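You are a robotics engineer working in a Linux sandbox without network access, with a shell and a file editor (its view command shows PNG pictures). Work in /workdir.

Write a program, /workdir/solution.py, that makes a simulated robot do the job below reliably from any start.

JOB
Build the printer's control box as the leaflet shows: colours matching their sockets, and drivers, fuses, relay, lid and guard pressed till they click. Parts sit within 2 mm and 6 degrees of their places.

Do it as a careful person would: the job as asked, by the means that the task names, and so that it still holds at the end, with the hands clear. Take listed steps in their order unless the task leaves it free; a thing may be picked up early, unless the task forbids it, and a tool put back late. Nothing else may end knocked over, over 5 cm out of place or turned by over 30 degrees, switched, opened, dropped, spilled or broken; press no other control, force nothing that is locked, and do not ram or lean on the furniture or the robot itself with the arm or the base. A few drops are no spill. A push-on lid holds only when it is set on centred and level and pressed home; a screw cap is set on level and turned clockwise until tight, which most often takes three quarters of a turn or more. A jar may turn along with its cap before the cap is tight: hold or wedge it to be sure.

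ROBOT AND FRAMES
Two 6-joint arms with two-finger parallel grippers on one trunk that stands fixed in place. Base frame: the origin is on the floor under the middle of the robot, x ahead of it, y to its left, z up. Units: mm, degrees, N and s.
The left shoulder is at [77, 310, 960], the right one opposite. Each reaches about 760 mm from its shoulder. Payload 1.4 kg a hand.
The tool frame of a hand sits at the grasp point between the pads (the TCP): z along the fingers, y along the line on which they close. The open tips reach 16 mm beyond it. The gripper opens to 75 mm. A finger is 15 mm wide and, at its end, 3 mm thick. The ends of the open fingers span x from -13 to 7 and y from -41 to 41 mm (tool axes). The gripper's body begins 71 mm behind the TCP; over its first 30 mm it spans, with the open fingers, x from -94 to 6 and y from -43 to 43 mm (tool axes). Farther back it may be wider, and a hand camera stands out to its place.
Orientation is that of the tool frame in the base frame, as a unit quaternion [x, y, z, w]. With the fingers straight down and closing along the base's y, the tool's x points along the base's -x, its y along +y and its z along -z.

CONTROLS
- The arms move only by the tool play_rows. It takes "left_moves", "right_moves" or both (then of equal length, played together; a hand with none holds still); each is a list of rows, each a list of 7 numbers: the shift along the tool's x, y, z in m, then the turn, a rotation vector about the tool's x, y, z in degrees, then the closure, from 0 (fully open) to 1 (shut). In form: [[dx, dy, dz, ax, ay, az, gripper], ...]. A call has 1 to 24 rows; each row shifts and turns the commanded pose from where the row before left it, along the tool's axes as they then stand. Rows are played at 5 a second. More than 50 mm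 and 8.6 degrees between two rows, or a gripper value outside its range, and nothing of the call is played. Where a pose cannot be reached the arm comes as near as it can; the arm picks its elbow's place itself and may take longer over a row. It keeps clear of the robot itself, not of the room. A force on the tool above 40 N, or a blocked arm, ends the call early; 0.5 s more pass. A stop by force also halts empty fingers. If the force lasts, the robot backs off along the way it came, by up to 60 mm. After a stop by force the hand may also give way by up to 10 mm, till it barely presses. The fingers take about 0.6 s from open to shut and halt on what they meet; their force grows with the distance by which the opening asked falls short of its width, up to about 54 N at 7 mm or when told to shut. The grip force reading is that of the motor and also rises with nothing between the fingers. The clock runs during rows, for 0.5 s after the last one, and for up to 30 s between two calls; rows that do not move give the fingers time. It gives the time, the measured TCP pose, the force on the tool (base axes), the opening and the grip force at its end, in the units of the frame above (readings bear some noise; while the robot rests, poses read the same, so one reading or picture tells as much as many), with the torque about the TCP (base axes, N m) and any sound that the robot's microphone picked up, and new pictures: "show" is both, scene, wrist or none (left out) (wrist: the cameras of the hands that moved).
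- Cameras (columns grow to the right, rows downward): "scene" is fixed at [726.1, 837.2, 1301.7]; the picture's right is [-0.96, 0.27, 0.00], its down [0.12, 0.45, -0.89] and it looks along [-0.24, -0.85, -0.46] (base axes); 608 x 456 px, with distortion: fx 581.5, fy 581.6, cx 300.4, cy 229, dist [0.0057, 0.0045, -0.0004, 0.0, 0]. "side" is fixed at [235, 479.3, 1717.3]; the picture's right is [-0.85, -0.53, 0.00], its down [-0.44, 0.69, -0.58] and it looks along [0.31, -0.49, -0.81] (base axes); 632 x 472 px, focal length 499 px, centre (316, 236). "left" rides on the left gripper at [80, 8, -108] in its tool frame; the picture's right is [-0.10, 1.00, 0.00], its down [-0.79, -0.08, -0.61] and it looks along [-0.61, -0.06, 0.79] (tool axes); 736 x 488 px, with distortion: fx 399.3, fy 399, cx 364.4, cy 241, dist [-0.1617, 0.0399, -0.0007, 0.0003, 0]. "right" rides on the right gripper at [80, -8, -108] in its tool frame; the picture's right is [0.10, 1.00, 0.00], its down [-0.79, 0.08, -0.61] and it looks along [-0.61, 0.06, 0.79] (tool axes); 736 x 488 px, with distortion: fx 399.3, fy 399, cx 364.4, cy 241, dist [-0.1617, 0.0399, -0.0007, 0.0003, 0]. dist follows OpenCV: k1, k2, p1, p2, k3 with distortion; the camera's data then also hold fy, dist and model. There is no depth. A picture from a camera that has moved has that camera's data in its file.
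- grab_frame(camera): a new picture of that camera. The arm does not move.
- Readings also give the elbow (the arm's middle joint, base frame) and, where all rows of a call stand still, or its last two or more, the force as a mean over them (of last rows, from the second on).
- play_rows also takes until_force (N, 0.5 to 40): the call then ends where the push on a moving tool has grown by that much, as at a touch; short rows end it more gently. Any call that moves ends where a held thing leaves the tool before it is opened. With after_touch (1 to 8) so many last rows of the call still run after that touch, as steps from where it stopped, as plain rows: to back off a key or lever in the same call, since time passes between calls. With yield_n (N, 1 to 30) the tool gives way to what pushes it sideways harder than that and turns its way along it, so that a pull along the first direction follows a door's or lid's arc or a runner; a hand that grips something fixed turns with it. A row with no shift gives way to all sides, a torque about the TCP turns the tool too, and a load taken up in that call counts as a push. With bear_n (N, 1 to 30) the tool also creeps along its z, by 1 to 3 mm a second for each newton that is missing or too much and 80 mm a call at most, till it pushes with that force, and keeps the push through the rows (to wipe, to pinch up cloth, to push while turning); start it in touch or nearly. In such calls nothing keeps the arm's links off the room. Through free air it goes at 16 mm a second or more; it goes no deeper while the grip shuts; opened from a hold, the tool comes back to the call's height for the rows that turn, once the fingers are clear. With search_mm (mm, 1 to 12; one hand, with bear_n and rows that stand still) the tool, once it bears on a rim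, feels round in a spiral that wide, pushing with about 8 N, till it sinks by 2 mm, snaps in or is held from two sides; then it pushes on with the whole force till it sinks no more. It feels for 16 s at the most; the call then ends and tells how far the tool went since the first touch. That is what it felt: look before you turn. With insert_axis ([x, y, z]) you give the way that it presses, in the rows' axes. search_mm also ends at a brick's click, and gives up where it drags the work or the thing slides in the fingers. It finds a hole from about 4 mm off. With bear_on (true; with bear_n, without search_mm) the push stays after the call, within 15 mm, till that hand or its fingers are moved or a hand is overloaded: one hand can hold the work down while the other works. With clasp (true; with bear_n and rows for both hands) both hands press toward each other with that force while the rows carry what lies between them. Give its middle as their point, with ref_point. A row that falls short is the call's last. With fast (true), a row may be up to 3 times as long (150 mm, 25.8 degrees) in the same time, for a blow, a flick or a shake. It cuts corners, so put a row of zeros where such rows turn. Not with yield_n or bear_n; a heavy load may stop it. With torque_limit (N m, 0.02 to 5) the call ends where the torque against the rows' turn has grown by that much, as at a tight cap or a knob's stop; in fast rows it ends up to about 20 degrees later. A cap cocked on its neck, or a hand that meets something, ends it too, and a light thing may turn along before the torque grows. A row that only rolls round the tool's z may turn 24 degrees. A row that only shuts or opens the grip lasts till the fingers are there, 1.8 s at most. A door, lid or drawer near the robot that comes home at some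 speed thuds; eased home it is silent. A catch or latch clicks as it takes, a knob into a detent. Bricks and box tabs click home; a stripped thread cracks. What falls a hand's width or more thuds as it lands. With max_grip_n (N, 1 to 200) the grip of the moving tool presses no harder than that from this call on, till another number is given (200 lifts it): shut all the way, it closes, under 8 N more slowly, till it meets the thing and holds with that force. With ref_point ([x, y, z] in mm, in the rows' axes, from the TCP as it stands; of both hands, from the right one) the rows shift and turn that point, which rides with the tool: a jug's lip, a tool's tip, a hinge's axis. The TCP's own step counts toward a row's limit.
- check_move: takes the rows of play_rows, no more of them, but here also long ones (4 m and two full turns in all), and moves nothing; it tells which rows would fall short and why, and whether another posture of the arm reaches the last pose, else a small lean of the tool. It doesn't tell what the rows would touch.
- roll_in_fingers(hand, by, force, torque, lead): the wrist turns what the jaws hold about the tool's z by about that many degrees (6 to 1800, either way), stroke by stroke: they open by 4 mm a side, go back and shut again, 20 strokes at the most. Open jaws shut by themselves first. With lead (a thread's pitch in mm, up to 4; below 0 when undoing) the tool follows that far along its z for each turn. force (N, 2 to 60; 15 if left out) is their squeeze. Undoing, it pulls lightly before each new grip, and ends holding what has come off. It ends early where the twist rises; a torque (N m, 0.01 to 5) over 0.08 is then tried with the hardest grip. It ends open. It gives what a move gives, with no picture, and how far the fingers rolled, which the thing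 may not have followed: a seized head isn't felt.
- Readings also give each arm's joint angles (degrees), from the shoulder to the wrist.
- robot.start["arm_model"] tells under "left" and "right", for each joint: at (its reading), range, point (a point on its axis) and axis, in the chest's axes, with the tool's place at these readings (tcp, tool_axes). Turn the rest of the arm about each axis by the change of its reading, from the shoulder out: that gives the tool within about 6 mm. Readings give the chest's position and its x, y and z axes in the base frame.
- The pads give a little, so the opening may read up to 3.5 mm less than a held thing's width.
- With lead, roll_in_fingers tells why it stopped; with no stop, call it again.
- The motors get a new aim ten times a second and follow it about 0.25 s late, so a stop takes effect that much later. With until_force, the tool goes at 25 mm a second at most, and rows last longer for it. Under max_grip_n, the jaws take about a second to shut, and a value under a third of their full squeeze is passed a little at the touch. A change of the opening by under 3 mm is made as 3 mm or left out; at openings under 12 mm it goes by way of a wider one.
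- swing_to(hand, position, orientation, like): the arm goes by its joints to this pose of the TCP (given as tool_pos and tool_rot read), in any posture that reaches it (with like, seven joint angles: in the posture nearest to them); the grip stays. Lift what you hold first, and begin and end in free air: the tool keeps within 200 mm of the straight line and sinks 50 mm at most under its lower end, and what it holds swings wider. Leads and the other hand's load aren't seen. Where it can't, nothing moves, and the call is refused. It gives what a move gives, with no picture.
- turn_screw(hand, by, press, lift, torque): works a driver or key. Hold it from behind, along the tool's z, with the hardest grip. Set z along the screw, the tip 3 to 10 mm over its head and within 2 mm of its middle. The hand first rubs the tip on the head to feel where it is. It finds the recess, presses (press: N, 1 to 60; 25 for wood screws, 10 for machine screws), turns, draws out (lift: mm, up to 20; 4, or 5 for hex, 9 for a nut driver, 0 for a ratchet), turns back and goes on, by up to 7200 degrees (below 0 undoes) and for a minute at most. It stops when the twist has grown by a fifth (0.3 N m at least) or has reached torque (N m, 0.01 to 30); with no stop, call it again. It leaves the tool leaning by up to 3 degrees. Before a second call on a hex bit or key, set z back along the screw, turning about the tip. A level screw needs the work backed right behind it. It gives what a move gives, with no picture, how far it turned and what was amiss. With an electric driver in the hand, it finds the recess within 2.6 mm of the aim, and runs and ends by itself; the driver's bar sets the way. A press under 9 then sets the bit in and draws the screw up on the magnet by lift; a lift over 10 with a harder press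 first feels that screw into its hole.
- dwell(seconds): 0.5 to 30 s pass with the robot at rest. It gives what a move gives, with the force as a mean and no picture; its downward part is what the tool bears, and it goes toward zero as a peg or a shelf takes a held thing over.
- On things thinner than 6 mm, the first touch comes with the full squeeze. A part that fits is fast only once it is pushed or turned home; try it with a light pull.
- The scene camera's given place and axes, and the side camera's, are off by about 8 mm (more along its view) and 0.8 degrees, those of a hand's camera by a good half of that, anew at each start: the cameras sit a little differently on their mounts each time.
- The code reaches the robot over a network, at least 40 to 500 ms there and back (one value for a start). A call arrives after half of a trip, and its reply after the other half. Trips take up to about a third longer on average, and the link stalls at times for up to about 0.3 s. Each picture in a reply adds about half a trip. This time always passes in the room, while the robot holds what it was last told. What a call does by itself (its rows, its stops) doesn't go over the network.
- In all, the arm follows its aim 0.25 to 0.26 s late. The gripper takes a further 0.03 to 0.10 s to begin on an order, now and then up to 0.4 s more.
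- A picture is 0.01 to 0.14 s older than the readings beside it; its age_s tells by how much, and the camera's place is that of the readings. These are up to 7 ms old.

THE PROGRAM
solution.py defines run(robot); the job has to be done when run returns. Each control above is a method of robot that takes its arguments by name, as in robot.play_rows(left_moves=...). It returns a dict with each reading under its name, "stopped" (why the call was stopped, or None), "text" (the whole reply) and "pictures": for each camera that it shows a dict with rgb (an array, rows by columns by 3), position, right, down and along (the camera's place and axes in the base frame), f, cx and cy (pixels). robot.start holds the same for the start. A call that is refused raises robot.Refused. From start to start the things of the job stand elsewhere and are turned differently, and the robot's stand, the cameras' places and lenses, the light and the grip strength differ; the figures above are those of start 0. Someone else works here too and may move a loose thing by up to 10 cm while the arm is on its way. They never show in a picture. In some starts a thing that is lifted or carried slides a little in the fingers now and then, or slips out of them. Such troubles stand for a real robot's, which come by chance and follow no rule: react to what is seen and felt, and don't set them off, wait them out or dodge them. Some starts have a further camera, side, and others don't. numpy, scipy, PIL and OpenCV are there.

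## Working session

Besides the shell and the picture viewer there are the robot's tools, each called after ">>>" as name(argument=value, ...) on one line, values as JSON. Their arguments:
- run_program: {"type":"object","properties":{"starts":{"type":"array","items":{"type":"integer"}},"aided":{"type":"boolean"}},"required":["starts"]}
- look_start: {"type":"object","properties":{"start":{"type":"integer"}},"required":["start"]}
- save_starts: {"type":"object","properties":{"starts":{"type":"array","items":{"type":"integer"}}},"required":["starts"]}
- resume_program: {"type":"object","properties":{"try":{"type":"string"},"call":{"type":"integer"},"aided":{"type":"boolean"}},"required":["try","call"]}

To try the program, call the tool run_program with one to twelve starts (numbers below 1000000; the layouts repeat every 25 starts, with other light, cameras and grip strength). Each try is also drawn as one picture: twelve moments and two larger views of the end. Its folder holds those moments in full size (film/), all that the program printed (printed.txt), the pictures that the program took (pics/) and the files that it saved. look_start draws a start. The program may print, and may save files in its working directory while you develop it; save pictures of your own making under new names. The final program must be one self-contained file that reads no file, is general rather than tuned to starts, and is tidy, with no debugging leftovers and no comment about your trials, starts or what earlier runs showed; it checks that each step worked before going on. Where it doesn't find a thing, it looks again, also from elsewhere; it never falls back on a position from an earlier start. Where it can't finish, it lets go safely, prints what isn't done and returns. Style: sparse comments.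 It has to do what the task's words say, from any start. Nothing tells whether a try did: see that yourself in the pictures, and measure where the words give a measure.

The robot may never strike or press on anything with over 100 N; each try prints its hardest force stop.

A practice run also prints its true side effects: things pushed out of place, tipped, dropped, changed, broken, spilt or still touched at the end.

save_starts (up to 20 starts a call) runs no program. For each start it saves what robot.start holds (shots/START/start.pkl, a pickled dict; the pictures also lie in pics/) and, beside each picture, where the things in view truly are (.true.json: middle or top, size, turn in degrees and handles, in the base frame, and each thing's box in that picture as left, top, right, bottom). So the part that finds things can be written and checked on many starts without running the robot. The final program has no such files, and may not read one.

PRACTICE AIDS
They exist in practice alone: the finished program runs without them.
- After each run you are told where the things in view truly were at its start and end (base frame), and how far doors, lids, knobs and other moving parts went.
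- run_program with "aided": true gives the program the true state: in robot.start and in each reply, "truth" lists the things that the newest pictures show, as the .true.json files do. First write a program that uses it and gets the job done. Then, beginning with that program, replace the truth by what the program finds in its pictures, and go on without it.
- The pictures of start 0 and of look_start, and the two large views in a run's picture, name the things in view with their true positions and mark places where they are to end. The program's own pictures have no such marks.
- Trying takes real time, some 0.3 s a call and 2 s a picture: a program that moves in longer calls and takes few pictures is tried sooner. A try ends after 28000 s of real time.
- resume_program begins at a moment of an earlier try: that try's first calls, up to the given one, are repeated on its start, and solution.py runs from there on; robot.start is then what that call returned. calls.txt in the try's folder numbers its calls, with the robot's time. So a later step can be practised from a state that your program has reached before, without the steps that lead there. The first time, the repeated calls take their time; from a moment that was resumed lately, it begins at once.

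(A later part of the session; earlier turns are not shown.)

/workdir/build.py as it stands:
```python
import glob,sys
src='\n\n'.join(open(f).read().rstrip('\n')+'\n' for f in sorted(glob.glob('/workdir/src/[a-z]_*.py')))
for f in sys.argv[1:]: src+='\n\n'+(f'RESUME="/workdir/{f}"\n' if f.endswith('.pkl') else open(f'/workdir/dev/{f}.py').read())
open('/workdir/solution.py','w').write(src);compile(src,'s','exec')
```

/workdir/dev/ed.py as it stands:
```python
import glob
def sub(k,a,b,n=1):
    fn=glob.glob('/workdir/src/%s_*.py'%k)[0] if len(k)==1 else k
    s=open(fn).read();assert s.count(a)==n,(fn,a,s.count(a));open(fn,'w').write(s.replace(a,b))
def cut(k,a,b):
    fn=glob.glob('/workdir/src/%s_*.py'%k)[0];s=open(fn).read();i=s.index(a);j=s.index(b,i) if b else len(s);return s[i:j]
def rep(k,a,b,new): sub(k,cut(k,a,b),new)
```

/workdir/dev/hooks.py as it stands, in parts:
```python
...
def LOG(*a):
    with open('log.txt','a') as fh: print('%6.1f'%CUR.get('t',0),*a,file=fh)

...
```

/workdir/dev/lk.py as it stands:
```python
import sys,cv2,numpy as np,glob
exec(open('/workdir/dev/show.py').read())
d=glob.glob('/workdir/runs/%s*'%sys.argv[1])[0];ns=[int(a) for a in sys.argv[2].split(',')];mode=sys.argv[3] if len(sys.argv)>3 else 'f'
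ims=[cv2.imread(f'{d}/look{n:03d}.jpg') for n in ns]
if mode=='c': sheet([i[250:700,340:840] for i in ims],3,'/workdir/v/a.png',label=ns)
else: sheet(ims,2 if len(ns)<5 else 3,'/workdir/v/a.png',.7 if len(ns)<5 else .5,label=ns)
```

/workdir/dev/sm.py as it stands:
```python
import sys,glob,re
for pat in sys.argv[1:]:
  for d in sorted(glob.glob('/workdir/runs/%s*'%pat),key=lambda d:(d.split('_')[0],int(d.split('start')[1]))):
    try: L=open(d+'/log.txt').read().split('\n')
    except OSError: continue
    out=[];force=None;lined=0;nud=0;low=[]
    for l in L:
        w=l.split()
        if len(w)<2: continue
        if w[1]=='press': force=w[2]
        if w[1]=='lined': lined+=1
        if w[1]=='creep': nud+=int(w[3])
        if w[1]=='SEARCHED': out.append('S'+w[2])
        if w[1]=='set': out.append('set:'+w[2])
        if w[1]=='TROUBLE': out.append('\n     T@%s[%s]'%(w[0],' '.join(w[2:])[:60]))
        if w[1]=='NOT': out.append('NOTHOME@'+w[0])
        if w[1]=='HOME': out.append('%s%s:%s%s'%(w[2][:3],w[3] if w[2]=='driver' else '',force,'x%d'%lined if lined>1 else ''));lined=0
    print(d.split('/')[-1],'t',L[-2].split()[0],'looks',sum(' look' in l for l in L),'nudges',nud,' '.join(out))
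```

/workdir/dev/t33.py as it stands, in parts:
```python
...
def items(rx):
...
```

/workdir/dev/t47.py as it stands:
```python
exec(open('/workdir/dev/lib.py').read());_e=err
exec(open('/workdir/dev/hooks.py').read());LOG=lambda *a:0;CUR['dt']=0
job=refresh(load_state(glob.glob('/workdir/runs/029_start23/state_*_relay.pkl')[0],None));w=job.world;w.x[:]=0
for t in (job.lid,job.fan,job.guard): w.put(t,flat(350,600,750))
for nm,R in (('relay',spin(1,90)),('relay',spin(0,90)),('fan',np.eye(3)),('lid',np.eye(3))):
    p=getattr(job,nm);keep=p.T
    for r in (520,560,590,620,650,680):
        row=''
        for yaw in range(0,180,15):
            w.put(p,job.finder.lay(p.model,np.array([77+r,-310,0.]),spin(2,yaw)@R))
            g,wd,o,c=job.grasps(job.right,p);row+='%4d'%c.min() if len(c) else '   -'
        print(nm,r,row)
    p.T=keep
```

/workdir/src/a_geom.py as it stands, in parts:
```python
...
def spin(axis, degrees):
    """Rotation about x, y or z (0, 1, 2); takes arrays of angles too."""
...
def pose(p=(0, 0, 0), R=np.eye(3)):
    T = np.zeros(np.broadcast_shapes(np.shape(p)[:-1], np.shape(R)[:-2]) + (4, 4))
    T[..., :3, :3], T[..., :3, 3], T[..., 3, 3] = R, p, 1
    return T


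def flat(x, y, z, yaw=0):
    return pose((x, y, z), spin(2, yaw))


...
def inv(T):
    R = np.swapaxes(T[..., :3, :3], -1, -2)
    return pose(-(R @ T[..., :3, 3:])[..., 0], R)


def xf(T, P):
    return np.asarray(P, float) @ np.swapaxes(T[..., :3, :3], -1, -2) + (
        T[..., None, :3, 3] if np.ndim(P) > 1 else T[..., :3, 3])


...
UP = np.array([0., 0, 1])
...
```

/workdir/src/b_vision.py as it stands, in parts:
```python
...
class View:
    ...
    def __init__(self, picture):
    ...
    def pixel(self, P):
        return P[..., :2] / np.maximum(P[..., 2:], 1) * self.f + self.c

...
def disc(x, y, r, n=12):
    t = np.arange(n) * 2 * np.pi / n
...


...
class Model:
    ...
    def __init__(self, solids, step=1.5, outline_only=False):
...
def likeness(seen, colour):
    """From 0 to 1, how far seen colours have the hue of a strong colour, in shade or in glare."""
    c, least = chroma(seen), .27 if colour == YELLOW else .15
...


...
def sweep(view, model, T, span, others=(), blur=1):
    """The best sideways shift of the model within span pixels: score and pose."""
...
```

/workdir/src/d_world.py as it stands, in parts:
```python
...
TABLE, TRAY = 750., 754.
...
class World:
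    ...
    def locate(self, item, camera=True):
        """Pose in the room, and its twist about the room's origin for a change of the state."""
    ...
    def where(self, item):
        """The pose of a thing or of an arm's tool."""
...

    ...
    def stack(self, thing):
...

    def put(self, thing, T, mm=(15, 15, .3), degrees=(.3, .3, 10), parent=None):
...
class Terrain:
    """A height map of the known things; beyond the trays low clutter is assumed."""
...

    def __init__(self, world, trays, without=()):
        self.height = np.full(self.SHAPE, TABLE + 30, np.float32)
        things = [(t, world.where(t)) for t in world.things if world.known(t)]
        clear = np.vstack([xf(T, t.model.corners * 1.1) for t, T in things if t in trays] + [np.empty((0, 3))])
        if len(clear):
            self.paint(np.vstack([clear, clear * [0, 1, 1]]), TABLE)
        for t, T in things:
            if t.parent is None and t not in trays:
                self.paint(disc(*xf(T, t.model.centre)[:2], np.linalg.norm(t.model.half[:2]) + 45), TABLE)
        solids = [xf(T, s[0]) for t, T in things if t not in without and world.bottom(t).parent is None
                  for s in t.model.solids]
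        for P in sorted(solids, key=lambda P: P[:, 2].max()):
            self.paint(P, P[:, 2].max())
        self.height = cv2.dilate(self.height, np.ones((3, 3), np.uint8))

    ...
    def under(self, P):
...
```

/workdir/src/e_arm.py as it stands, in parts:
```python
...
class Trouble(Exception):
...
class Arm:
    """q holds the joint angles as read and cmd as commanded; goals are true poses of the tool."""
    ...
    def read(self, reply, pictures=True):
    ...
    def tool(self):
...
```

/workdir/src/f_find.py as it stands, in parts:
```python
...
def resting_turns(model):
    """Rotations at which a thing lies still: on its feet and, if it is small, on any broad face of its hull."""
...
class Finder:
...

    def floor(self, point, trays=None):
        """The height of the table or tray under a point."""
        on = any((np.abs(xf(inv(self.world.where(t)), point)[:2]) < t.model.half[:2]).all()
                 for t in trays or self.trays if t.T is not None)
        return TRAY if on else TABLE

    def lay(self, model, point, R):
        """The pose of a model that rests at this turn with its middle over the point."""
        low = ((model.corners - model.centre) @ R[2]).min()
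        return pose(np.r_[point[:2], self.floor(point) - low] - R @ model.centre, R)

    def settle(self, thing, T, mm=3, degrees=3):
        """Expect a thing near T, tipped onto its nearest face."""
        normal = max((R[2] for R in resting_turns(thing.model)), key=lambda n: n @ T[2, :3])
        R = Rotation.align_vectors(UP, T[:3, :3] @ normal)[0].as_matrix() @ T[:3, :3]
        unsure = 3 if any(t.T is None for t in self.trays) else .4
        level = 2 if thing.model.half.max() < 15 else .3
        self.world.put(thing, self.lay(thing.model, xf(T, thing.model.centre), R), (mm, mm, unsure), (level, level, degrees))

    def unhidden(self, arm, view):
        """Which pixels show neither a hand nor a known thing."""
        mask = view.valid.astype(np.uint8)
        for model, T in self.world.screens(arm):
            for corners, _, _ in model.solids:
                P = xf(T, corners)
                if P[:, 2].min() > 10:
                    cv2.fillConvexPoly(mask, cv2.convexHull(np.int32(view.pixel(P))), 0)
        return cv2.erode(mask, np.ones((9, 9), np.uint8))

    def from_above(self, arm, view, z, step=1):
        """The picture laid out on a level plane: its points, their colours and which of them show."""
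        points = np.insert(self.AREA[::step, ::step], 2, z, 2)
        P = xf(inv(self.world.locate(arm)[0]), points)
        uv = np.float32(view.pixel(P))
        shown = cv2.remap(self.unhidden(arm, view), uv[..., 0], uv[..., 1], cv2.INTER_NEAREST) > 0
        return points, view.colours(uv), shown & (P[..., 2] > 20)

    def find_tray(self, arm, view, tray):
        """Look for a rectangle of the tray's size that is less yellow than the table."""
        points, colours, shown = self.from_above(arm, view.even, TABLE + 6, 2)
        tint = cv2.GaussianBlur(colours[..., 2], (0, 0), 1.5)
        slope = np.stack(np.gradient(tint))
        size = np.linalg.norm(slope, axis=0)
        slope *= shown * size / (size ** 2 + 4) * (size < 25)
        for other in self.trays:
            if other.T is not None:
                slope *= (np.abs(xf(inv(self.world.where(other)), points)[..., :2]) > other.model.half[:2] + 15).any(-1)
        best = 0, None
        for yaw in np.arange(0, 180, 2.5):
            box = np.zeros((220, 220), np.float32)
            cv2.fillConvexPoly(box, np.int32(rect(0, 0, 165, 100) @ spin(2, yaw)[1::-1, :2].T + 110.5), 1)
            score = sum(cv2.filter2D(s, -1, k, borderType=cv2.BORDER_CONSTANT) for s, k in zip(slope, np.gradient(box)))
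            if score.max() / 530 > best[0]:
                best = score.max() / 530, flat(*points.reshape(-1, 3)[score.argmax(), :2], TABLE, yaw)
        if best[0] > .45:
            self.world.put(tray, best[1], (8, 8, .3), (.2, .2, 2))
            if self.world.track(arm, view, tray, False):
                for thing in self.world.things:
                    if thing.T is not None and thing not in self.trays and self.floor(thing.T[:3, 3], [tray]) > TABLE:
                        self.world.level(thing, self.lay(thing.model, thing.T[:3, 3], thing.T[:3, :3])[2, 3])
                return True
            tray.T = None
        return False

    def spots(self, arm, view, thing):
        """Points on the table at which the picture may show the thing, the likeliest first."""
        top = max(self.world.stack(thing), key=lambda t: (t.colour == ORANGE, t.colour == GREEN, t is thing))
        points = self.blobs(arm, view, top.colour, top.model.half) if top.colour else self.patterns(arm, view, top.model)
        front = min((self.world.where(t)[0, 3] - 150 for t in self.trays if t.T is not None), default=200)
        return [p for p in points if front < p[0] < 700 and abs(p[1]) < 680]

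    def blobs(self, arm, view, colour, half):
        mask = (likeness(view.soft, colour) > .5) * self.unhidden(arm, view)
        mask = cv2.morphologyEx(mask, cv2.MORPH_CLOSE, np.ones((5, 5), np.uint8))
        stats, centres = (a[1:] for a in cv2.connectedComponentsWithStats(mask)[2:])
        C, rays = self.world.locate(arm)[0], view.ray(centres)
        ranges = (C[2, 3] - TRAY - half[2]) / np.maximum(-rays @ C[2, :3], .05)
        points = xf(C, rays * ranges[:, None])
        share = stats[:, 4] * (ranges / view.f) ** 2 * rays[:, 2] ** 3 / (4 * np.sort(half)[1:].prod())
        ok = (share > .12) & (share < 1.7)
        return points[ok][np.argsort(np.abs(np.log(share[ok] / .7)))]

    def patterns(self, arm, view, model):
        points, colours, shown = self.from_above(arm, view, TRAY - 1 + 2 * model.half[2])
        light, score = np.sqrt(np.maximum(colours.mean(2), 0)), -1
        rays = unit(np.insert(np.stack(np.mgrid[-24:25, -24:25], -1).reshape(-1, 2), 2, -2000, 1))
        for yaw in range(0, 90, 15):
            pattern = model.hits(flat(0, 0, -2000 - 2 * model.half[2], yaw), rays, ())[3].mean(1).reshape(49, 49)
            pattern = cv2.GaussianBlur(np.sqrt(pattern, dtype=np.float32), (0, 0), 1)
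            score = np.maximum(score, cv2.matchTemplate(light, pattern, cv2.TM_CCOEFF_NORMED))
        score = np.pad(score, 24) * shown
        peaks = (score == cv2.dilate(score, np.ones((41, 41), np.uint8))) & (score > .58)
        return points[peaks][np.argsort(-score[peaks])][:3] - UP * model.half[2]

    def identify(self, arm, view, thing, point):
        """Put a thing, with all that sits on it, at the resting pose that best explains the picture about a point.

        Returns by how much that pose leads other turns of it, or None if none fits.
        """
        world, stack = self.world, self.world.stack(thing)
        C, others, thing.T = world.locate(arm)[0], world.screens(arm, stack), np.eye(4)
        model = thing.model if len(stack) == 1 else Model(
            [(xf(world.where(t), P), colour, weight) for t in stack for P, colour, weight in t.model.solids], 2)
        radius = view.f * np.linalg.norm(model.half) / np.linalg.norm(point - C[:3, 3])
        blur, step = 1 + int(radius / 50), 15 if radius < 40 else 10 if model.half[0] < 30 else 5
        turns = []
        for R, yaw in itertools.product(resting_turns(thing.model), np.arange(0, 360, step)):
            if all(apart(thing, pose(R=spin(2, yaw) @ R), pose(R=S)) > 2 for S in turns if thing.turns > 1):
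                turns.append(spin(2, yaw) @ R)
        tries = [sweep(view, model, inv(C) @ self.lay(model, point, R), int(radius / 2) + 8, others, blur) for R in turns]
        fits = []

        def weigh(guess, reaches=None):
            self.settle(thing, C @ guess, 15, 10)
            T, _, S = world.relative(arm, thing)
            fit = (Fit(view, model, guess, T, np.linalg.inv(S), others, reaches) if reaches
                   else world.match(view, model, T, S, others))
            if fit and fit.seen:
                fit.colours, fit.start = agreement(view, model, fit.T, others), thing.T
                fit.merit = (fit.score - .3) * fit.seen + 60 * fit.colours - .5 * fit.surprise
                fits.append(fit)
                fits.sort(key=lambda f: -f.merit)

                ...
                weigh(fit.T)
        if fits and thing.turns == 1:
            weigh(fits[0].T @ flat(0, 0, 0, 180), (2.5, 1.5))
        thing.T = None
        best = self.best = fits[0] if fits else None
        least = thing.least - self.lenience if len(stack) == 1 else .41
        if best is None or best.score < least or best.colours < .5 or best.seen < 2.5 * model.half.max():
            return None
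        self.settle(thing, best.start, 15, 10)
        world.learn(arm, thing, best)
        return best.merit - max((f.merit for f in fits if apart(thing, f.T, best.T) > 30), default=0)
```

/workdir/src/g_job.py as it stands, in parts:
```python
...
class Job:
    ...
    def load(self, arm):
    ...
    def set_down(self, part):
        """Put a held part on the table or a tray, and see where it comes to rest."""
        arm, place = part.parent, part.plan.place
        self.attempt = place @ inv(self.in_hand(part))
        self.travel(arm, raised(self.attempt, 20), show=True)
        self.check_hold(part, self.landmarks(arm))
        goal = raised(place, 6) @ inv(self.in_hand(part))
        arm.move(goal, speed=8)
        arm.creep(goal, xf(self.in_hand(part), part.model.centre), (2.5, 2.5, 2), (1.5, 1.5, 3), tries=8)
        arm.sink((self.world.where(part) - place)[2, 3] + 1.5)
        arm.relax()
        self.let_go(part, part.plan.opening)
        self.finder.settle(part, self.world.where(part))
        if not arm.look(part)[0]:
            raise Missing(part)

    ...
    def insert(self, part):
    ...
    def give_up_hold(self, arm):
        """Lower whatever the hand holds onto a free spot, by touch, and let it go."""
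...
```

```bash
cd /workdir; python - <<'E'
import json,glob,numpy as np
for s in range(25):
    out={}
    for f in glob.glob(f'/workdir/shots/{s}/pics/*true.json'):
        d=json.load(open(f))
        for t in (d if isinstance(d,list) else d.get('things',d)): out.setdefault(t['name'],t)
    print(s,' '.join('%s %d'%(k[-5:],min(np.hypot(out[k]['centre'][0]-77,out[k]['centre'][1]+y) for y in (310,-310))) for k in ('relay','case fan','fan guard','case lid','controller case') if k in out), out['relay']['centre'],out['relay']['tilt'] if 'relay' in out else '') if 'relay' in out else print(s)
E
grep -h "TROUBLE" runs/02[789]*/log.txt | cut -c16-70 | sort | uniq -c | sort -rn | head -20
```

```text
0 relay 490 e fan 499 guard 483 e lid 462  case 585 [524.0, -511.0, 758.0] 90
1 relay 382 e fan 349 guard 402 e lid 425  case 470 [458.0, -344.0, 762.0] 90
2 relay 482 e fan 401 guard 416 e lid 490  case 579 [542.0, -440.0, 758.0] 90
3 relay 412 e fan 299 guard 401 e lid 371  case 440 [481.0, -391.0, 762.0] 90
4 relay 555 e fan 397 guard 471 e lid 445  case 615 [631.0, -351.0, 758.0] 90
5 relay 390 e fan 309 guard 373 e lid 322  case 411 [457.0, -401.0, 758.0] 90
6 relay 451 e fan 283 guard 285 e lid 320  case 430 [483.0, -507.0, 758.0] 90
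7 relay 419 e fan 411 guard 492 e lid 456  case 535 [470.0, -458.0, 762.0] 90
8 relay 528 e fan 407 guard 430 e lid 471  case 597 [600.0, -385.0, 762.0] 90
9 relay 414 e fan 462 guard 342 e lid 419  case 531 [484.0, -386.0, 762.0] 90
10 relay 517 e fan 359 guard 439 e lid 355  case 484 [591.0, -366.0, 758.0] 90
11 relay 473 e fan 373 guard 436 e lid 394  case 468 [546.0, -375.0, 762.0] 90
12 relay 410 e fan 358 guard 337 e lid 354  case 528 [472.0, -422.0, 762.0] 90
13 relay 369 e fan 395 guard 428 e lid 429  case 533 [429.0, -422.0, 762.0] 90
14 relay 517 e fan 336 guard 321 e lid 366  case 438 [550.0, -520.0, 761.0] 180
15 relay 343 e fan 349 guard 430 e lid 463  case 515 [420.0, -319.0, 758.0] 90
16 relay 453 e fan 415 guard 427 e lid 442  case 496 [520.0, -408.0, 762.0] 90
17 relay 287 e fan 303 guard 393 e lid 399  case 468 [363.0, -285.0, 762.0] 90
18 relay 539 e fan 433 guard 466 e lid 471  case 604 [594.0, -464.0, 758.0] 90
19 relay 378 e fan 310 guard 441 e lid 350  case 466 [402.0, -504.0, 762.0] 90
20 relay 356 e fan 338 guard 420 e lid 400  case 498 [428.0, -249.0, 762.0] 90
21 relay 455 e fan 299 guard 363 e lid 315  case 473 [529.0, -366.0, 758.0] 90
22 relay 426 e fan 384 guard 479 e lid 458  case 601 [496.0, -391.0, 758.0] 90
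23 relay 561 e fan 363 guard 451 e lid 396  case 515 [585.0, -549.0, 758.0] 90
24 relay 369 e fan 443 guard 363 e lid 421  case 479 [445.0, -347.0, 762.0] 90
     14 the relay cannot be moved from where it seems to be
      8 the right arm was stopped: out of reach
      7 the driver 4 is not where it was
      6 the relay is not where it was
      6 the red fuse is not where it was
      2 the left arm was stopped: out of reach
      2 the board is not where it was
      1 the right arm was stopped: stopped in row 16 (right han
      1 the right arm was stopped: stopped in row 11 (right han
      1 the lid lies elsewhere
      1 the lid is not where it was
      1 the left arm was stopped: stopped in row 7 (left hand):
      1 the left arm was stopped: stopped in row 5 (left hand):
      1 the guard is not where it was
      1 the fan is not where it was
      1 the case is not where it was
      1 a pose is out of reach
```

```bash
cd /workdir; rm -f v/a.png; grep -n "fuse" runs/029_start2/log.txt | sed -n 1,24p | cut -c1-120; python dev/lk.py 029_start4 65,66,69,77
```

```text
20:  96.3   ident red fuse [486. 384. 764.] lead 12 0.77 c0.85 n51 s0 yaw 91 up [0. 0. 1.] cpu 2.2
25: 113.3   ident yellow fuse [552. 384. 764.] lead 17 0.89 c0.86 n52 s0 yaw 91 up [ 0. -0.  1.] cpu 2.2
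178: 511.6 PLAN red fuse left w 6.3 tilt 5 6 [-11.  50.  78.  47.  90. -12.] [30. 52. 72. 52. 92. 29.] to [435.  51. 763
179: 518.3   look073 l red fuse 0.79,s2 n51
180: 521.6   look074 l red fuse 0.80,s1 n50
181: 524.6   look075 l red fuse 0.70,s0 n49
183: 539.7   look076 l red fuse 0.59,s1 n25
184: 539.7  took red fuse 5.6 [-0.11  0.16  0.86  0.62  0.05  0.09]
185: 544.8   look077 l red fuse 0.61,s0 n25
187: 547.6   look078 l red fuse 0.66,s0 n22
190: 554.5   look079 l red fuse 0.63,s0 n24
192: 554.5  lined red fuse (0, 0) [-1.   -1.6  11.69  0.47 -0.11  0.16]
199: 568.5   look080 l board 0.54,s1/0.54,s0 n435; red fuse 0.68,s0 n46
200: 568.5 HOME red fuse [ 0.   -0.06  0.06  0.    0.04 -0.01]
201: 568.5 PLAN yellow fuse left w 6.3 tilt 9 9 [-10.  63.  54.  56.  90. -11.] [33. 52. 72. 50. 94. 31.] to [434.  33. 
202: 574.9   look081 l yellow fuse 0.89,s1 n50
203: 578.0   look082 l yellow fuse 0.90,s1 n49
204: 580.9   look083 l yellow fuse 0.75,s1 n49
206: 587.5   look084 l yellow fuse 0.78,s0 n24
207: 587.5  took yellow fuse 5.3 [ 0.08 -0.11 -0.02 -0.29 -0.   -0.07]
208: 593.7   look085 l yellow fuse 0.73,s0 n25
210: 596.6   look086 l yellow fuse 0.72,s0 n25
213: 607.7   look087 l yellow fuse 0.67,s0 n25
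216: 610.1   look088 l yellow fuse 0.75,s0 n25
```

View /workdir/v/a.png

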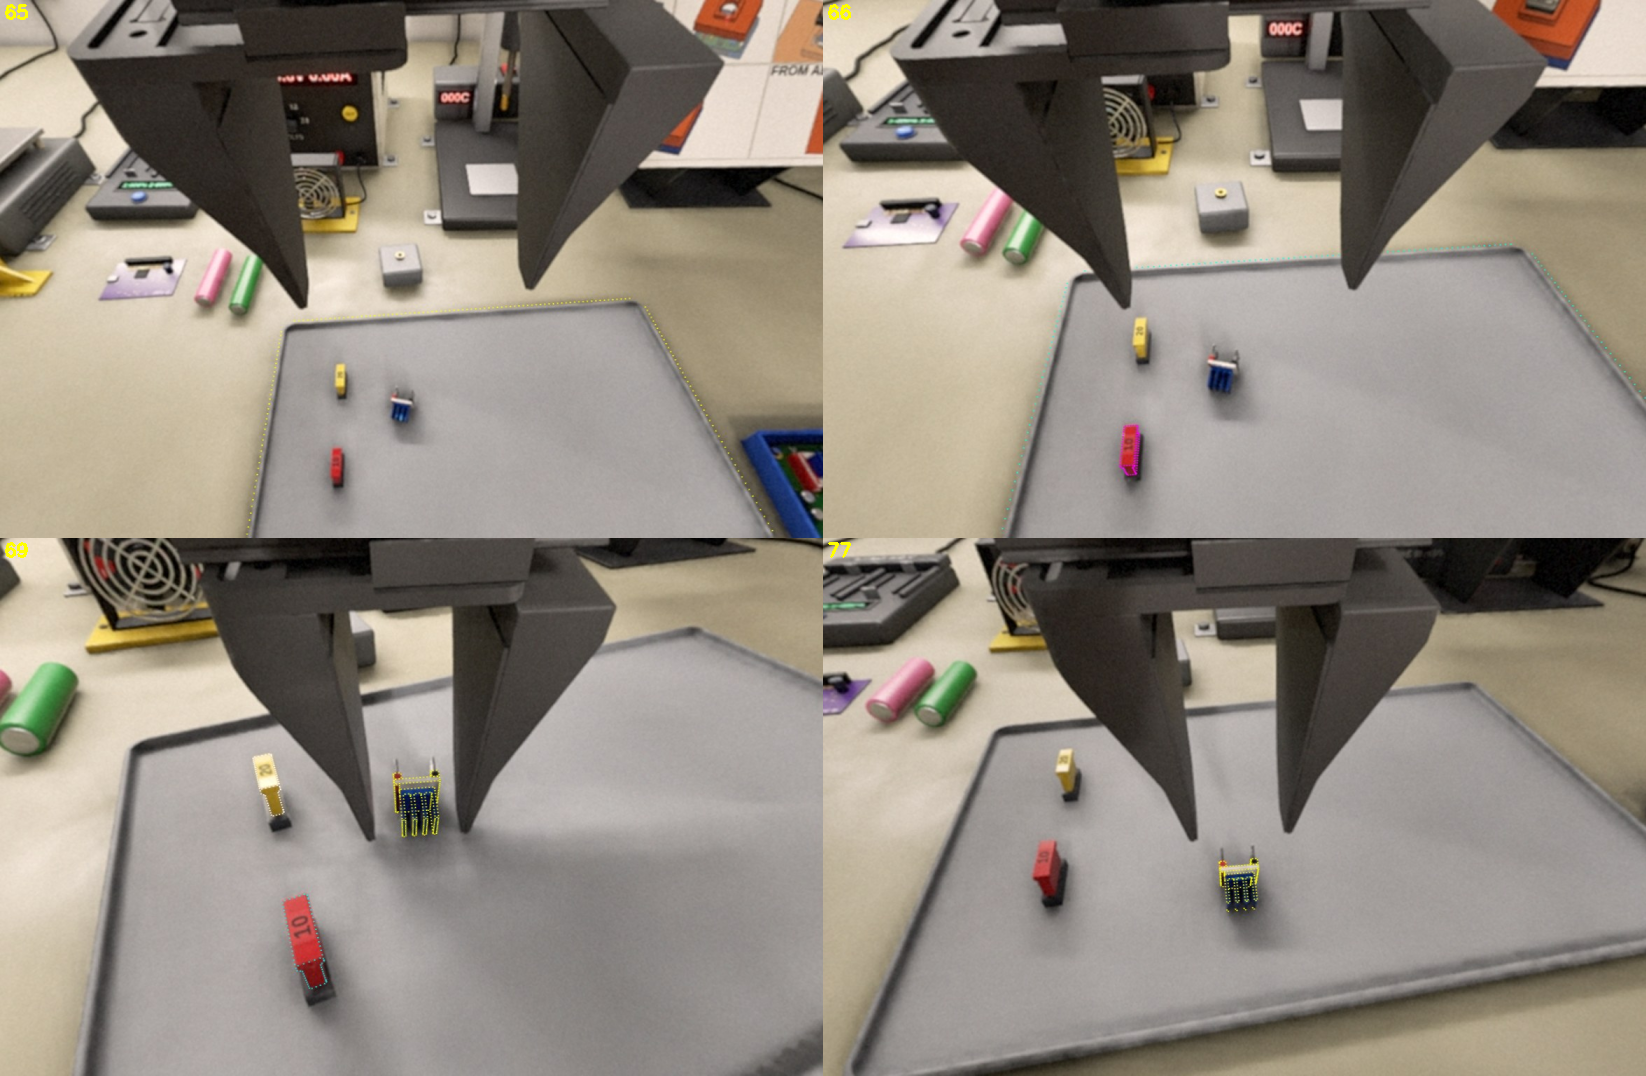

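```bash
cd /workdir; python - <<'E'
exec(open('/workdir/dev/ed.py').read())
rep('f','    def floor(self','    def from_above','''    def floor(self, point, trays=None):
        """The height of the table or tray under a point."""
        on = any((np.abs(xf(inv(self.world.where(t)), point)[:2]) < t.model.half[:2]).all()
                 for t in trays or self.trays if t.T is not None)
        return TRAY if on else TABLE

    def ground(self, thing, point):
        """The height at which a thing lies about a point, and how uneven it is there; it may have fallen on others."""
        if thing.plan is None:
            return self.floor(point), 0
        radius = np.linalg.norm(thing.model.half[:2])
        around = point[:2] + np.vstack([disc(0, 0, share * radius, 16) for share in (.3, .7, 1.1)])
        heights = Terrain(self.world, self.trays, self.world.stack(thing), 0).under(around)
        return np.median(heights[:32]), np.ptp(heights) * (np.ptp(heights) > 2)

    @staticmethod
    def lay(model, point, R, floor):
        """The pose of a model that rests at this turn with its middle over the point."""
        low = ((model.corners - model.centre) @ R[2]).min()
        return pose(np.r_[point[:2], floor - low] - R @ model.centre, R)

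    def settle(self, thing, T, ground, mm=3, degrees=3):
        """Expect a thing near T, tipped onto its nearest face."""
        (floor, uneven), size = ground, thing.model.half.max()
        normal = max((R[2] for R in resting_turns(thing.model)), key=lambda n: n @ T[2, :3])
        R = Rotation.align_vectors(UP, T[:3, :3] @ normal)[0].as_matrix() @ T[:3, :3]
        unsure = (3 if any(t.T is None for t in self.trays) else .4) + min(uneven / 2, 8)
        level = (2 if size < 15 else .3) + min(20 * uneven / size, 15)
        self.world.put(thing, self.lay(thing.model, xf(T, thing.model.centre), R, floor),
                       (mm, mm, unsure), (level, level, degrees))

    def unhidden(self, arm, view, thing=None):
        """Which pixels show neither a hand nor a known thing; with a thing given, nor a known one of its colour."""
        mask, screens = np.ones_like(view.valid, np.uint8), self.world.screens(arm)
        up = self.world.locate(arm)[0][2, :3]
        solids = [(xf(T, P), colour, k < 2) for k, (model, T) in enumerate(screens) for P, colour, _ in model.solids]
        for P, colour, hand in sorted(solids, key=lambda s: (s[2], (s[0] @ up).max())):
            if P[:, 2].min() > 10:
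                shows = thing is not None and not hand and colour != (thing.colour or thing.model.solids[0][1])
                cv2.fillConvexPoly(mask, cv2.convexHull(np.int32(view.pixel(P))), int(shows))
        return cv2.erode(mask * view.valid, np.ones((9, 9), np.uint8))

''')
rep('f','    def from_above','    def find_tray','''    def from_above(self, arm, view, mask, z, step=1):
        """The picture laid out on a level plane: its points, their colours and which of them the mask shows."""
        points = np.insert(self.AREA[::step, ::step], 2, z, 2)
        P = xf(inv(self.world.locate(arm)[0]), points)
        uv = np.float32(view.pixel(P))
        shown = cv2.remap(mask, uv[..., 0], uv[..., 1], cv2.INTER_NEAREST) > 0
        return points, view.colours(uv), shown & (P[..., 2] > 20)

''')
sub('f',"self.from_above(arm, view.even, TABLE + 6, 2)","self.from_above(arm, view.even, self.unhidden(arm, view), TABLE + 6, 2)")
sub('f',"self.lay(thing.model, thing.T[:3, 3], thing.T[:3, :3])[2, 3])","self.lay(thing.model, thing.T[:3, 3], thing.T[:3, :3], TRAY)[2, 3])")
rep('f',"        points = self.blobs(arm","        front =",'''        fallen = thing.plan is not None and self.lenience > 0
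        mask = self.unhidden(arm, view, top if fallen else None)
        points = (self.blobs if top.colour else self.patterns)(arm, view, mask, top)
        if fallen:
            eye, terrain = self.world.locate(arm)[0][:3, 3], Terrain(self.world, self.trays, (), 0)
            lifts = np.arange(60., -1, -2)
            paths = [p + np.outer(lifts, eye - p) / (eye - p)[2] for p in points]
            points = [P[np.argmax((TRAY + lifts <= terrain.under(P)) | (lifts == 0))] for P in paths]
''')
sub('f','''    def blobs(self, arm, view, colour, half):
        mask = (likeness(view.soft, colour) > .5) * self.unhidden(arm, view)
''','''    def blobs(self, arm, view, mask, thing):
        mask, half = mask * (likeness(view.soft, thing.colour) > .5), thing.model.half
''')
sub('f','''    def patterns(self, arm, view, model):
        points, colours, shown = self.from_above(arm, view, TRAY''','''    def patterns(self, arm, view, mask, thing):
        model = thing.model
        points, colours, shown = self.from_above(arm, view, mask, TRAY''')
sub('f',"""        C, others, thing.T = world.locate(arm)[0], world.screens(arm, stack), np.eye(4)
""","""        C, others, ground = world.locate(arm)[0], world.screens(arm, stack), self.ground(thing, point)
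        thing.T = np.eye(4)
""")
sub('f',"""        tries = [sweep(view, model, inv(C) @ self.lay(model, point, R), int(radius / 2) + 8, others, blur) for R in turns]
""","""        tries = [sweep(view, model, inv(C) @ self.lay(model, point, R, ground[0]), int(radius / 2) + 8, others, blur)
                 for R in turns]
""")
sub('f',"self.settle(thing, C @ guess, 15, 10)","self.settle(thing, C @ guess, ground, 15, 10)")
sub('f',"self.settle(thing, best.start, 15, 10)","self.settle(thing, best.start, ground, 15, 10)")
sub('g',"self.finder.settle(part, self.world.where(part))","self.finder.settle(part, part.T, (self.finder.floor(part.T[:3, 3]), 0))")
sub('d',"""    def __init__(self, world, trays, without=()):
        self.height = np.full(self.SHAPE, TABLE + 30, np.float32)""","""    def __init__(self, world, trays, without=(), clutter=30):
        self.height = np.full(self.SHAPE, TABLE + clutter, np.float32)""")
sub('/workdir/dev/t47.py',"spin(2,yaw)@R)","spin(2,yaw)@R,750)")
E
cat > dev/drop.py <<'E'
# forced drops: DROPS = {part name: mm of carrying before the fingers open}
import zlib
DROPS={};DROPPED=set();CARRY={}
def _plan_drops(job):
    if DROPS: return
    rng=np.random.default_rng(zlib.crc32(job.left.kin.q0.tobytes())+SEED)
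    for t in [job.case,*job.todo]: DROPS[t.name]=rng.choice([rng.uniform(8,25),rng.uniform(25,330),rng.uniform(25,330)]) if any(k in t.name for k in WHICH) else 1e9
    LOG('DROPS',{k:round(v) for k,v in DROPS.items() if v<1e8})
_play=Arm.play
def play(self,commands,still=0,show=False,closure=None,**options):
    part=next((t for t in self.world.things if t.parent is self),None)
    if part is None or part.name in DROPPED or len(commands)<6: return _play(self,commands,still,show,closure,**options)
    P=self.kin.tool(np.array([self.cmd,*commands]))[:,:3,3];d=CARRY.get(part.name,0)+np.cumsum(np.linalg.norm(np.diff(P,axis=0),axis=1))
    k=int(np.searchsorted(d,DROPS[part.name]));CARRY[part.name]=d[-1]
    if k>=len(commands)-2: return _play(self,commands,still,show,closure,**options)
    DROPPED.add(part.name);robot=self.robot;w=self.width
    class R:
        def __getattr__(s,n): return getattr(robot,n)
        def play_rows(s,**a):
            rows=a[self.name+'_moves']
            if s.last:
                for r in rows[-4:]: r[6]=max(0,1-(w+6)/75)
            return robot.play_rows(**a)
    self.robot=R();cs=list(commands[:k+3]);cs+=[cs[-1]]*(max(0,4-len(cs)))
    R.last=False
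    if len(cs)>22: _play(self,cs[:-8],0,False,closure,**options);cs=cs[-8:]
    R.last=True;_play(self,cs,1,False,closure,**options);self.robot=robot
    _play(self,[],4,False,1);LOG('DROPPED',part.name,self.tool()[:3,3].round(),self.width)
    raise Trouble('test drop')
Arm.play=play
_inst2=Job.install
def install(s,part):
    _plan_drops(s)
    try: _inst2(s,part)
    except Hopeless as h:
        if part in (s.board,s.lid): raise
        print('GAVE UP',part.name,h);LOG('GAVEUP',part.name)
        for a in s.arms:
            if s.load(a): s.give_up_hold(a)
        if part.T is None: s.world.put(part,flat(100,800,750))
Job.install=install
SEED=0;WHICH=('driver 1','driver 3','fuse','relay','fan','guard','lid','board')
E
python build.py show hooks runs/029_start4/$(cd runs/029_start4; ls state_*_driver4.pkl); ls runs/029_start4/state* runs/029_start2[13]/state*relay*
```

```text
runs/029_start21/state_243_relay.pkl
runs/029_start23/state_275_relay.pkl
runs/029_start4/state_002_board.pkl
runs/029_start4/state_087_driver1.pkl
runs/029_start4/state_114_driver2.pkl
runs/029_start4/state_139_driver3.pkl
runs/029_start4/state_164_driver4.pkl
```

```bash
cd /workdir; python build.py show hooks
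```

```text
(no output)
```

>>> run_program(starts=[4,21,23,14])

```text
start 4: the program ran to its end; ended at 1145 s after 438 calls; force stops 0; side effects: none; picture: runs/030_start4/film.png
truly, at the start (base frame, mm): controller case middle [611.0, -3.0, 761.0], turned 172.0 degrees; main board middle [533.0, 196.0, 765.0], turned -86.0 degrees; case fan middle [465.0, -396.0, 759.0], turned -164.0 degrees; stepper driver middle [489.0, 333.0, 765.0], turned -86.0 degrees; stepper driver middle [492.0, 291.0, 765.0], turned -86.0 degrees; stepper driver middle [554.0, 338.0, 765.0], turned -86.0 degrees; stepper driver middle [557.0, 296.0, 765.0], turned -86.0 degrees; blade fuse middle [486.0, 381.0, 764.0], turned -86.0 degrees; blade fuse middle [551.0, 385.0, 764.0], turned -86.0 degrees; relay middle [631.0, -351.0, 758.0], turned -66.0 degrees; case lid middle [510.0, -206.0, 781.0], turned -89.0 degrees; fan guard middle [548.0, -321.0, 758.0], turned -89.0 degrees; red lead middle [533.0, -520.0, 752.0]; lid tray middle [507.0, -284.0, 754.0], turned -89.0 degrees; green lead middle [533.0, -588.0, 752.0]; blue lead middle [533.0, -656.0, 752.0]
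truly, at the end (base frame, mm): controller case middle [455.0, 24.0, 761.0], turned -90.0 degrees; main board middle [455.0, 24.0, 772.0], turned -90.0 degrees; case fan middle [455.0, 24.0, 811.0], turned -180.0 degrees; stepper driver middle [476.0, 60.0, 776.0], turned -90.0 degrees; stepper driver middle [476.0, 36.0, 776.0], turned -90.0 degrees; stepper driver middle [476.0, -12.0, 776.0], turned -89.0 degrees; stepper driver middle [476.0, 12.0, 776.0], turned -90.0 degrees; blade fuse middle [435.0, 62.0, 774.0], turned -90.0 degrees; blade fuse middle [436.0, 44.0, 774.0], turned -90.0 degrees; relay middle [436.0, -8.0, 776.0], turned -90.0 degrees; case lid middle [455.0, 24.0, 795.0], turned -90.0 degrees; fan guard middle [455.0, 24.0, 821.0], turned -90.0 degrees; lid tray middle [507.0, -284.0, 754.0], turned -89.0 degrees; board tray middle [523.0, 273.0, 755.0], turned -86.0 degrees; red lead middle [533.0, -520.0, 752.0]; green lead middle [533.0, -588.0, 752.0]
truly, parts that move: brass insert slides from 0 (shut) to 3 (open) mm: 0 at the start, 0 to 0 on the way, 0 at the end
Again with the lid: the lid is not where it was.
The control box is built.
t 1145.3

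start 21: the program ran to its end; ended at 1337 s after 474 calls; force stops 1, the hardest at 40 N; side effects: none; picture: runs/030_start21/film.png
truly, at the start (base frame, mm): controller case middle [438.0, 4.0, 761.0], turned 96.0 degrees; main board middle [443.0, 222.0, 765.0], turned -89.0 degrees; case fan middle [363.0, -398.0, 759.0], turned 142.0 degrees; stepper driver middle [407.0, 361.0, 765.0], turned -89.0 degrees; stepper driver middle [407.0, 319.0, 765.0], turned -89.0 degrees; stepper driver middle [472.0, 362.0, 765.0], turned -89.0 degrees; stepper driver middle [472.0, 320.0, 765.0], turned -89.0 degrees; blade fuse middle [406.0, 409.0, 764.0], turned -89.0 degrees; blade fuse middle [471.0, 410.0, 764.0], turned -89.0 degrees; relay middle [529.0, -366.0, 758.0], turned 84.0 degrees; case lid middle [381.0, -226.0, 781.0], turned -78.0 degrees; fan guard middle [434.0, -377.0, 758.0], turned -24.0 degrees; board tray middle [437.0, 300.0, 755.0], turned -89.0 degrees; lid tray middle [400.0, -265.0, 754.0], turned -91.0 degrees; brass insert middle [580.0, 340.0, 772.0], slid to 0.0 (shut 0.0, open 3.0); sensor block middle [580.0, 340.0, 761.0], turned -82.0 degrees
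truly, at the end (base frame, mm): controller case middle [381.0, 17.0, 761.0], turned -115.0 degrees; main board middle [381.0, 17.0, 772.0], turned -115.0 degrees; case fan middle [381.0, 16.0, 811.0], turned -115.0 degrees; stepper driver middle [405.0, 19.0, 776.0], turned -115.0 degrees; stepper driver middle [395.0, -3.0, 776.0], turned -115.0 degrees; stepper driver middle [385.0, -25.0, 776.0], turned -115.0 degrees; stepper driver middle [415.0, 41.0, 776.0], turned -115.0 degrees; blade fuse middle [379.0, 60.0, 774.0], turned -115.0 degrees; blade fuse middle [371.0, 43.0, 774.0], turned -115.0 degrees; relay middle [350.0, -4.0, 776.0], turned -115.0 degrees; case lid middle [381.0, 17.0, 795.0], turned -115.0 degrees; fan guard middle [381.0, 17.0, 821.0], turned -25.0 degrees; board tray middle [437.0, 300.0, 755.0], turned -89.0 degrees; lid tray middle [400.0, -265.0, 754.0], turned -91.0 degrees; red lead middle [433.0, -520.0, 752.0]; green lead middle [433.0, -588.0, 752.0]
truly, parts that move: brass insert slides from 0 (shut) to 3 (open) mm: 0 at the start, 0 to 0 on the way, 0 at the end; test fan turns from 0 (shut) to 360 (open) degrees: 0 at the start, 0 to 0 on the way, 0 at the end
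Again with the relay: the relay is not where it was.
Again with the fan: the right arm was stopped: stopped in row 6 (right hand): the held thing left the tool; the commanded pose is now the measured one.
The control box is built.
t 1337.0

start 23: the program ran to its end; ended at 1155 s after 421 calls; force stops 0; side effects: none; picture: runs/030_start23/film.png
truly, at the start (base frame, mm): controller case middle [546.0, -96.0, 761.0], turned -15.0 degrees; main board middle [450.0, 106.0, 765.0], turned -91.0 degrees; case fan middle [414.0, -445.0, 759.0], turned -132.0 degrees; stepper driver middle [418.0, 247.0, 765.0], turned -91.0 degrees; stepper driver middle [418.0, 205.0, 765.0], turned -91.0 degrees; stepper driver middle [483.0, 245.0, 765.0], turned -91.0 degrees; stepper driver middle [483.0, 203.0, 765.0], turned -91.0 degrees; blade fuse middle [420.0, 294.0, 764.0], turned -91.0 degrees; blade fuse middle [485.0, 293.0, 764.0], turned -91.0 degrees; relay middle [585.0, -549.0, 758.0], turned 55.0 degrees; case lid middle [473.0, -287.0, 781.0], turned -90.0 degrees; fan guard middle [514.0, -425.0, 758.0], turned -85.0 degrees; lid tray middle [468.0, -365.0, 754.0], turned -90.0 degrees; board tray middle [447.0, 184.0, 755.0], turned -91.0 degrees; battery cell middle [610.0, 390.0, 759.0], turned 0.0 degrees; battery cell middle [620.0, 425.0, 759.0], turned 0.0 degrees
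truly, at the end (base frame, mm): controller case middle [398.0, -58.0, 761.0], turned -88.0 degrees; main board middle [397.0, -58.0, 772.0], turned -88.0 degrees; case fan middle [397.0, -58.0, 811.0], turned -88.0 degrees; stepper driver middle [418.0, -45.0, 776.0], turned -88.0 degrees; stepper driver middle [418.0, -69.0, 776.0], turned -88.0 degrees; stepper driver middle [420.0, -93.0, 776.0], turned -88.0 degrees; stepper driver middle [417.0, -21.0, 776.0], turned -89.0 degrees; blade fuse middle [376.0, -20.0, 775.0], turned -88.0 degrees; blade fuse middle [377.0, -38.0, 775.0], turned -89.0 degrees; relay middle [379.0, -90.0, 776.0], turned -88.0 degrees; case lid middle [398.0, -58.0, 795.0], turned -88.0 degrees; fan guard middle [398.0, -58.0, 821.0], turned -88.0 degrees; lid tray middle [468.0, -365.0, 754.0], turned -90.0 degrees; board tray middle [447.0, 184.0, 755.0], turned -92.0 degrees; red lead middle [483.0, -620.0, 752.0]; battery cell middle [610.0, 390.0, 759.0], turned 0.0 degrees
truly, parts that move: brass insert slides from 0 (shut) to 3 (open) mm: 0 at the start, 0 to 0 on the way, 0 at the end
The control box is built.
t 1155.0

start 14: the program ran to its end; ended at 1002 s after 438 calls; force stops 0; side effects: none; picture: runs/030_start14/film.png
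truly, at the start (base frame, mm): controller case middle [418.0, -34.0, 761.0], turned 155.0 degrees; main board middle [425.0, 158.0, 765.0], turned -83.0 degrees; case fan middle [388.0, -439.0, 759.0], turned -101.0 degrees; stepper driver middle [374.0, 293.0, 765.0], turned -83.0 degrees; stepper driver middle [379.0, 251.0, 765.0], turned -83.0 degrees; stepper driver middle [438.0, 300.0, 765.0], turned -83.0 degrees; stepper driver middle [443.0, 259.0, 765.0], turned -83.0 degrees; blade fuse middle [368.0, 340.0, 764.0], turned -83.0 degrees; blade fuse middle [433.0, 348.0, 764.0], turned -83.0 degrees; relay middle [550.0, -520.0, 761.0], turned -97.0 degrees; case lid middle [435.0, -232.0, 781.0], turned -159.0 degrees; fan guard middle [396.0, -348.0, 758.0], turned 124.0 degrees; board tray middle [411.0, 235.0, 755.0], turned -83.0 degrees; lid tray middle [415.0, -327.0, 754.0], turned -88.0 degrees; brass insert middle [580.0, 290.0, 772.0], slid to 0.0 (shut 0.0, open 3.0); sensor block middle [580.0, 290.0, 761.0], turned -82.0 degrees
truly, at the end (base frame, mm): controller case middle [354.0, -17.0, 761.0], turned -89.0 degrees; main board middle [354.0, -17.0, 772.0], turned -89.0 degrees; case fan middle [355.0, -17.0, 811.0], turned 1.0 degrees; stepper driver middle [376.0, -53.0, 776.0], turned -89.0 degrees; stepper driver middle [376.0, -29.0, 776.0], turned -89.0 degrees; stepper driver middle [375.0, -5.0, 776.0], turned -90.0 degrees; stepper driver middle [375.0, 19.0, 776.0], turned -89.0 degrees; blade fuse middle [334.0, 21.0, 774.0], turned -89.0 degrees; blade fuse middle [334.0, 3.0, 774.0], turned -89.0 degrees; relay middle [335.0, -49.0, 776.0], turned -90.0 degrees; case lid middle [354.0, -17.0, 795.0], turned -89.0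 degrees; fan guard middle [354.0, -17.0, 821.0], turned -180.0 degrees; lid tray middle [415.0, -327.0, 754.0], turned -88.0 degrees; board tray middle [410.0, 235.0, 755.0], turned -83.0 degrees; red lead middle [433.0, -570.0, 752.0]; green lead middle [433.0, -638.0, 752.0]
truly, parts that move: brass insert slides from 0 (shut) to 3 (open) mm: 0 at the start, 0 to 0 on the way, 0 at the end; cell charger test button slides from 0 (shut) to 3 (open) mm: -0 at the start, -0 to -0 on the way, -0 at the end
The control box is built.
t 1002.3
```

```bash
cd /workdir; python dev/sm.py 030; awk '/PLAN red fuse/{f=1} /PLAN relay/{f=0} f' runs/030_start23/log.txt | grep -v look | cut -c1-150; grep -B12 -A3 "passed its limit" runs/030_start21/log.txt | cut -c1-170
```

```text
030_start4 t 1137.2 looks 143 nudges 149 S160s set:case boa:2.5 dri1:15 dri2:21 dri3:18 dri4:15x2 red:15 yel:18 set:relay rel:18 
     T@920.0[the lid is not where it was] S7s lid:11 fan:3 gua:15
030_start14 t 995.3 looks 143 nudges 153 S185s set:case boa:2.5 dri1:18 dri2:18 dri3:18 dri4:11 red:18 yel:15 set:relay set:relay rel:21 lid:15 fan:4 gua:7
030_start21 t 1329.0 looks 165 nudges 152 S190s set:case boa:2.5 dri1:21 dri2:18x2 dri3:15 dri4:18 red:15 yel:15 
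     T@826.7[the relay is not where it was] S19s set:relay set:relay rel:21 lid:15 
     T@1150.8[the right arm was stopped: stopped in row 6 (right hand): th] S10s fan:3 gua:15
030_start23 t 1147.5 looks 148 nudges 129 S165s set:case boa:2.5 dri1:18 dri2:15 dri3:15x2 dri4:15 red:18 yel:15 set:relay set:relay rel:21 lid:21 fan:4 gua:15
 622.2 PLAN red fuse left w 6.3 tilt 6 6 [  2.  36. 103.  35.  93.  -3.] [44. 52. 71. 53. 96. 42.] to [370. -27. 763.] yaw 91 up 1.00 cpu 0.0
 639.1   creep True 1
 644.4  took red fuse 5.2 [ 0.12 -0.94  0.27 -0.85 -0.01 -0.09]
 650.0       + board 0.70,s2 n457
 653.4       + board 0.70,s0 n396
 661.2   creep True 4
 662.4       + board 0.68,s0 n402
 662.4   creep True 0
 663.9       + board 0.70,s0 n403
 663.9  lined red fuse (0, 0) [-2.01 -1.85 13.4   0.75  0.55  0.07]
 666.3   sink [0.6  0.52 5.84] [-0.95  0.32  2.55]
 668.3   press 3 4.88 [0.94 0.43] [-0.33 -0.32  5.39]
 670.2   press 7 4.27 [1.15 0.64] [ 0.05 -0.82  8.41]
 672.3   press 11 3.84 [1.57 0.77] [-0.97  0.39 13.35]
 674.3   press 15 3.72 [1.63 1.08] [-1.27  0.43 16.59]
 676.3    >> ['heard: snap']
 676.3   press 18 -0.43 [1.77 1.19] [-0.71 -0.22 18.57]
 683.4 HOME red fuse [-0.08 -0.12  0.08  0.12 -0.03 -0.  ]
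 683.4 PLAN yellow fuse left w 6.3 tilt 6 6 [ 3. 48. 81. 45. 93. -3.] [45. 56. 65. 56. 96. 43.] to [370. -45. 763.] yaw 91 up 1.00 cpu 0.0
 698.4   creep True 1
 703.6  took yellow fuse 5.2 [ 0.15  0.01  0.1  -0.94  0.07 -0.08]
 710.8       + board 0.69,s0 n445
 714.1       + board 0.69,s1 n382
 718.7   creep True 2
 719.8       + board 0.71,s0 n388
 719.8  lined yellow fuse (0, 0) [-2.   -2.02 13.21  0.72  0.71 -0.48]
 722.3   sink [0.55 0.01 6.27] [-3.2   2.88  2.15]
 724.2   press 3 6.15 [ 0.86 -0.14] [-0.69  0.27  4.02]
 726.2   press 7 4.91 [1.29 0.15] [-1.05  0.71  8.16]
 728.1   press 11 4.50 [1.5  0.26] [-0.13 -0.62 12.93]
 730.0    >> ['heard: snap']
 730.0   press 15 0.18 [1.49 0.69] [ 0.23 -0.95 15.58]
 737.0 HOME yellow fuse [ 0.02 -0.28  0.18  0.26  0.01 -0.08]
1004.5   look126 l relay 0.73,s0 n44
1004.5       + board 0.55,s1/0.55,s0 n321
1013.0   creep True 4
1014.1   look127 l relay 0.69,s0 n43
1014.1       + board 0.54,s0/0.54,s0 n321
1014.1  lined relay (0, 0) [-1.61 -2.53 12.54  0.25  0.42  0.17]
1017.5   sink [-0.46 -0.67  7.44] [-0.69  1.25  2.74]
1019.5   press 3 7.20 [-0.1  -0.67] [ 0.59 -0.87  6.35]
1021.4   press 7 6.79 [-0.25 -0.35] [ 0.69 -0.73 10.03]
1023.3   press 11 6.60 [-0.36  0.18] [ 0.13  0.27 13.04]
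1025.3   press 15 6.19 [0.08 0.37] [ 0.59 -0.42 17.25]
1027.2   press 18 3.33 [0.   1.68] [ 0.56 -0.63 19.54]
1028.8    >> ['heard: snap', 'stopped in row 4 (left hand): the force on the tool passed its limit at 40 N (the readings are from after the stop); the commanded pose is n
1030.0   press 21 4.42 [-0.21  0.43] [ 0.2 -0.4  0.7]
1037.0   look128 l board 0.50,s1/0.50,s0 n384; relay 0.75,s2 n65
1037.0 HOME relay [-0.   -0.14  0.1   0.2  -0.01 -0.  ]
```

```bash
cd /workdir; cp solution.py v/sol_030.py; python build.py show hooks drop; grep -c "forced drops" solution.py
```

```text
1
```

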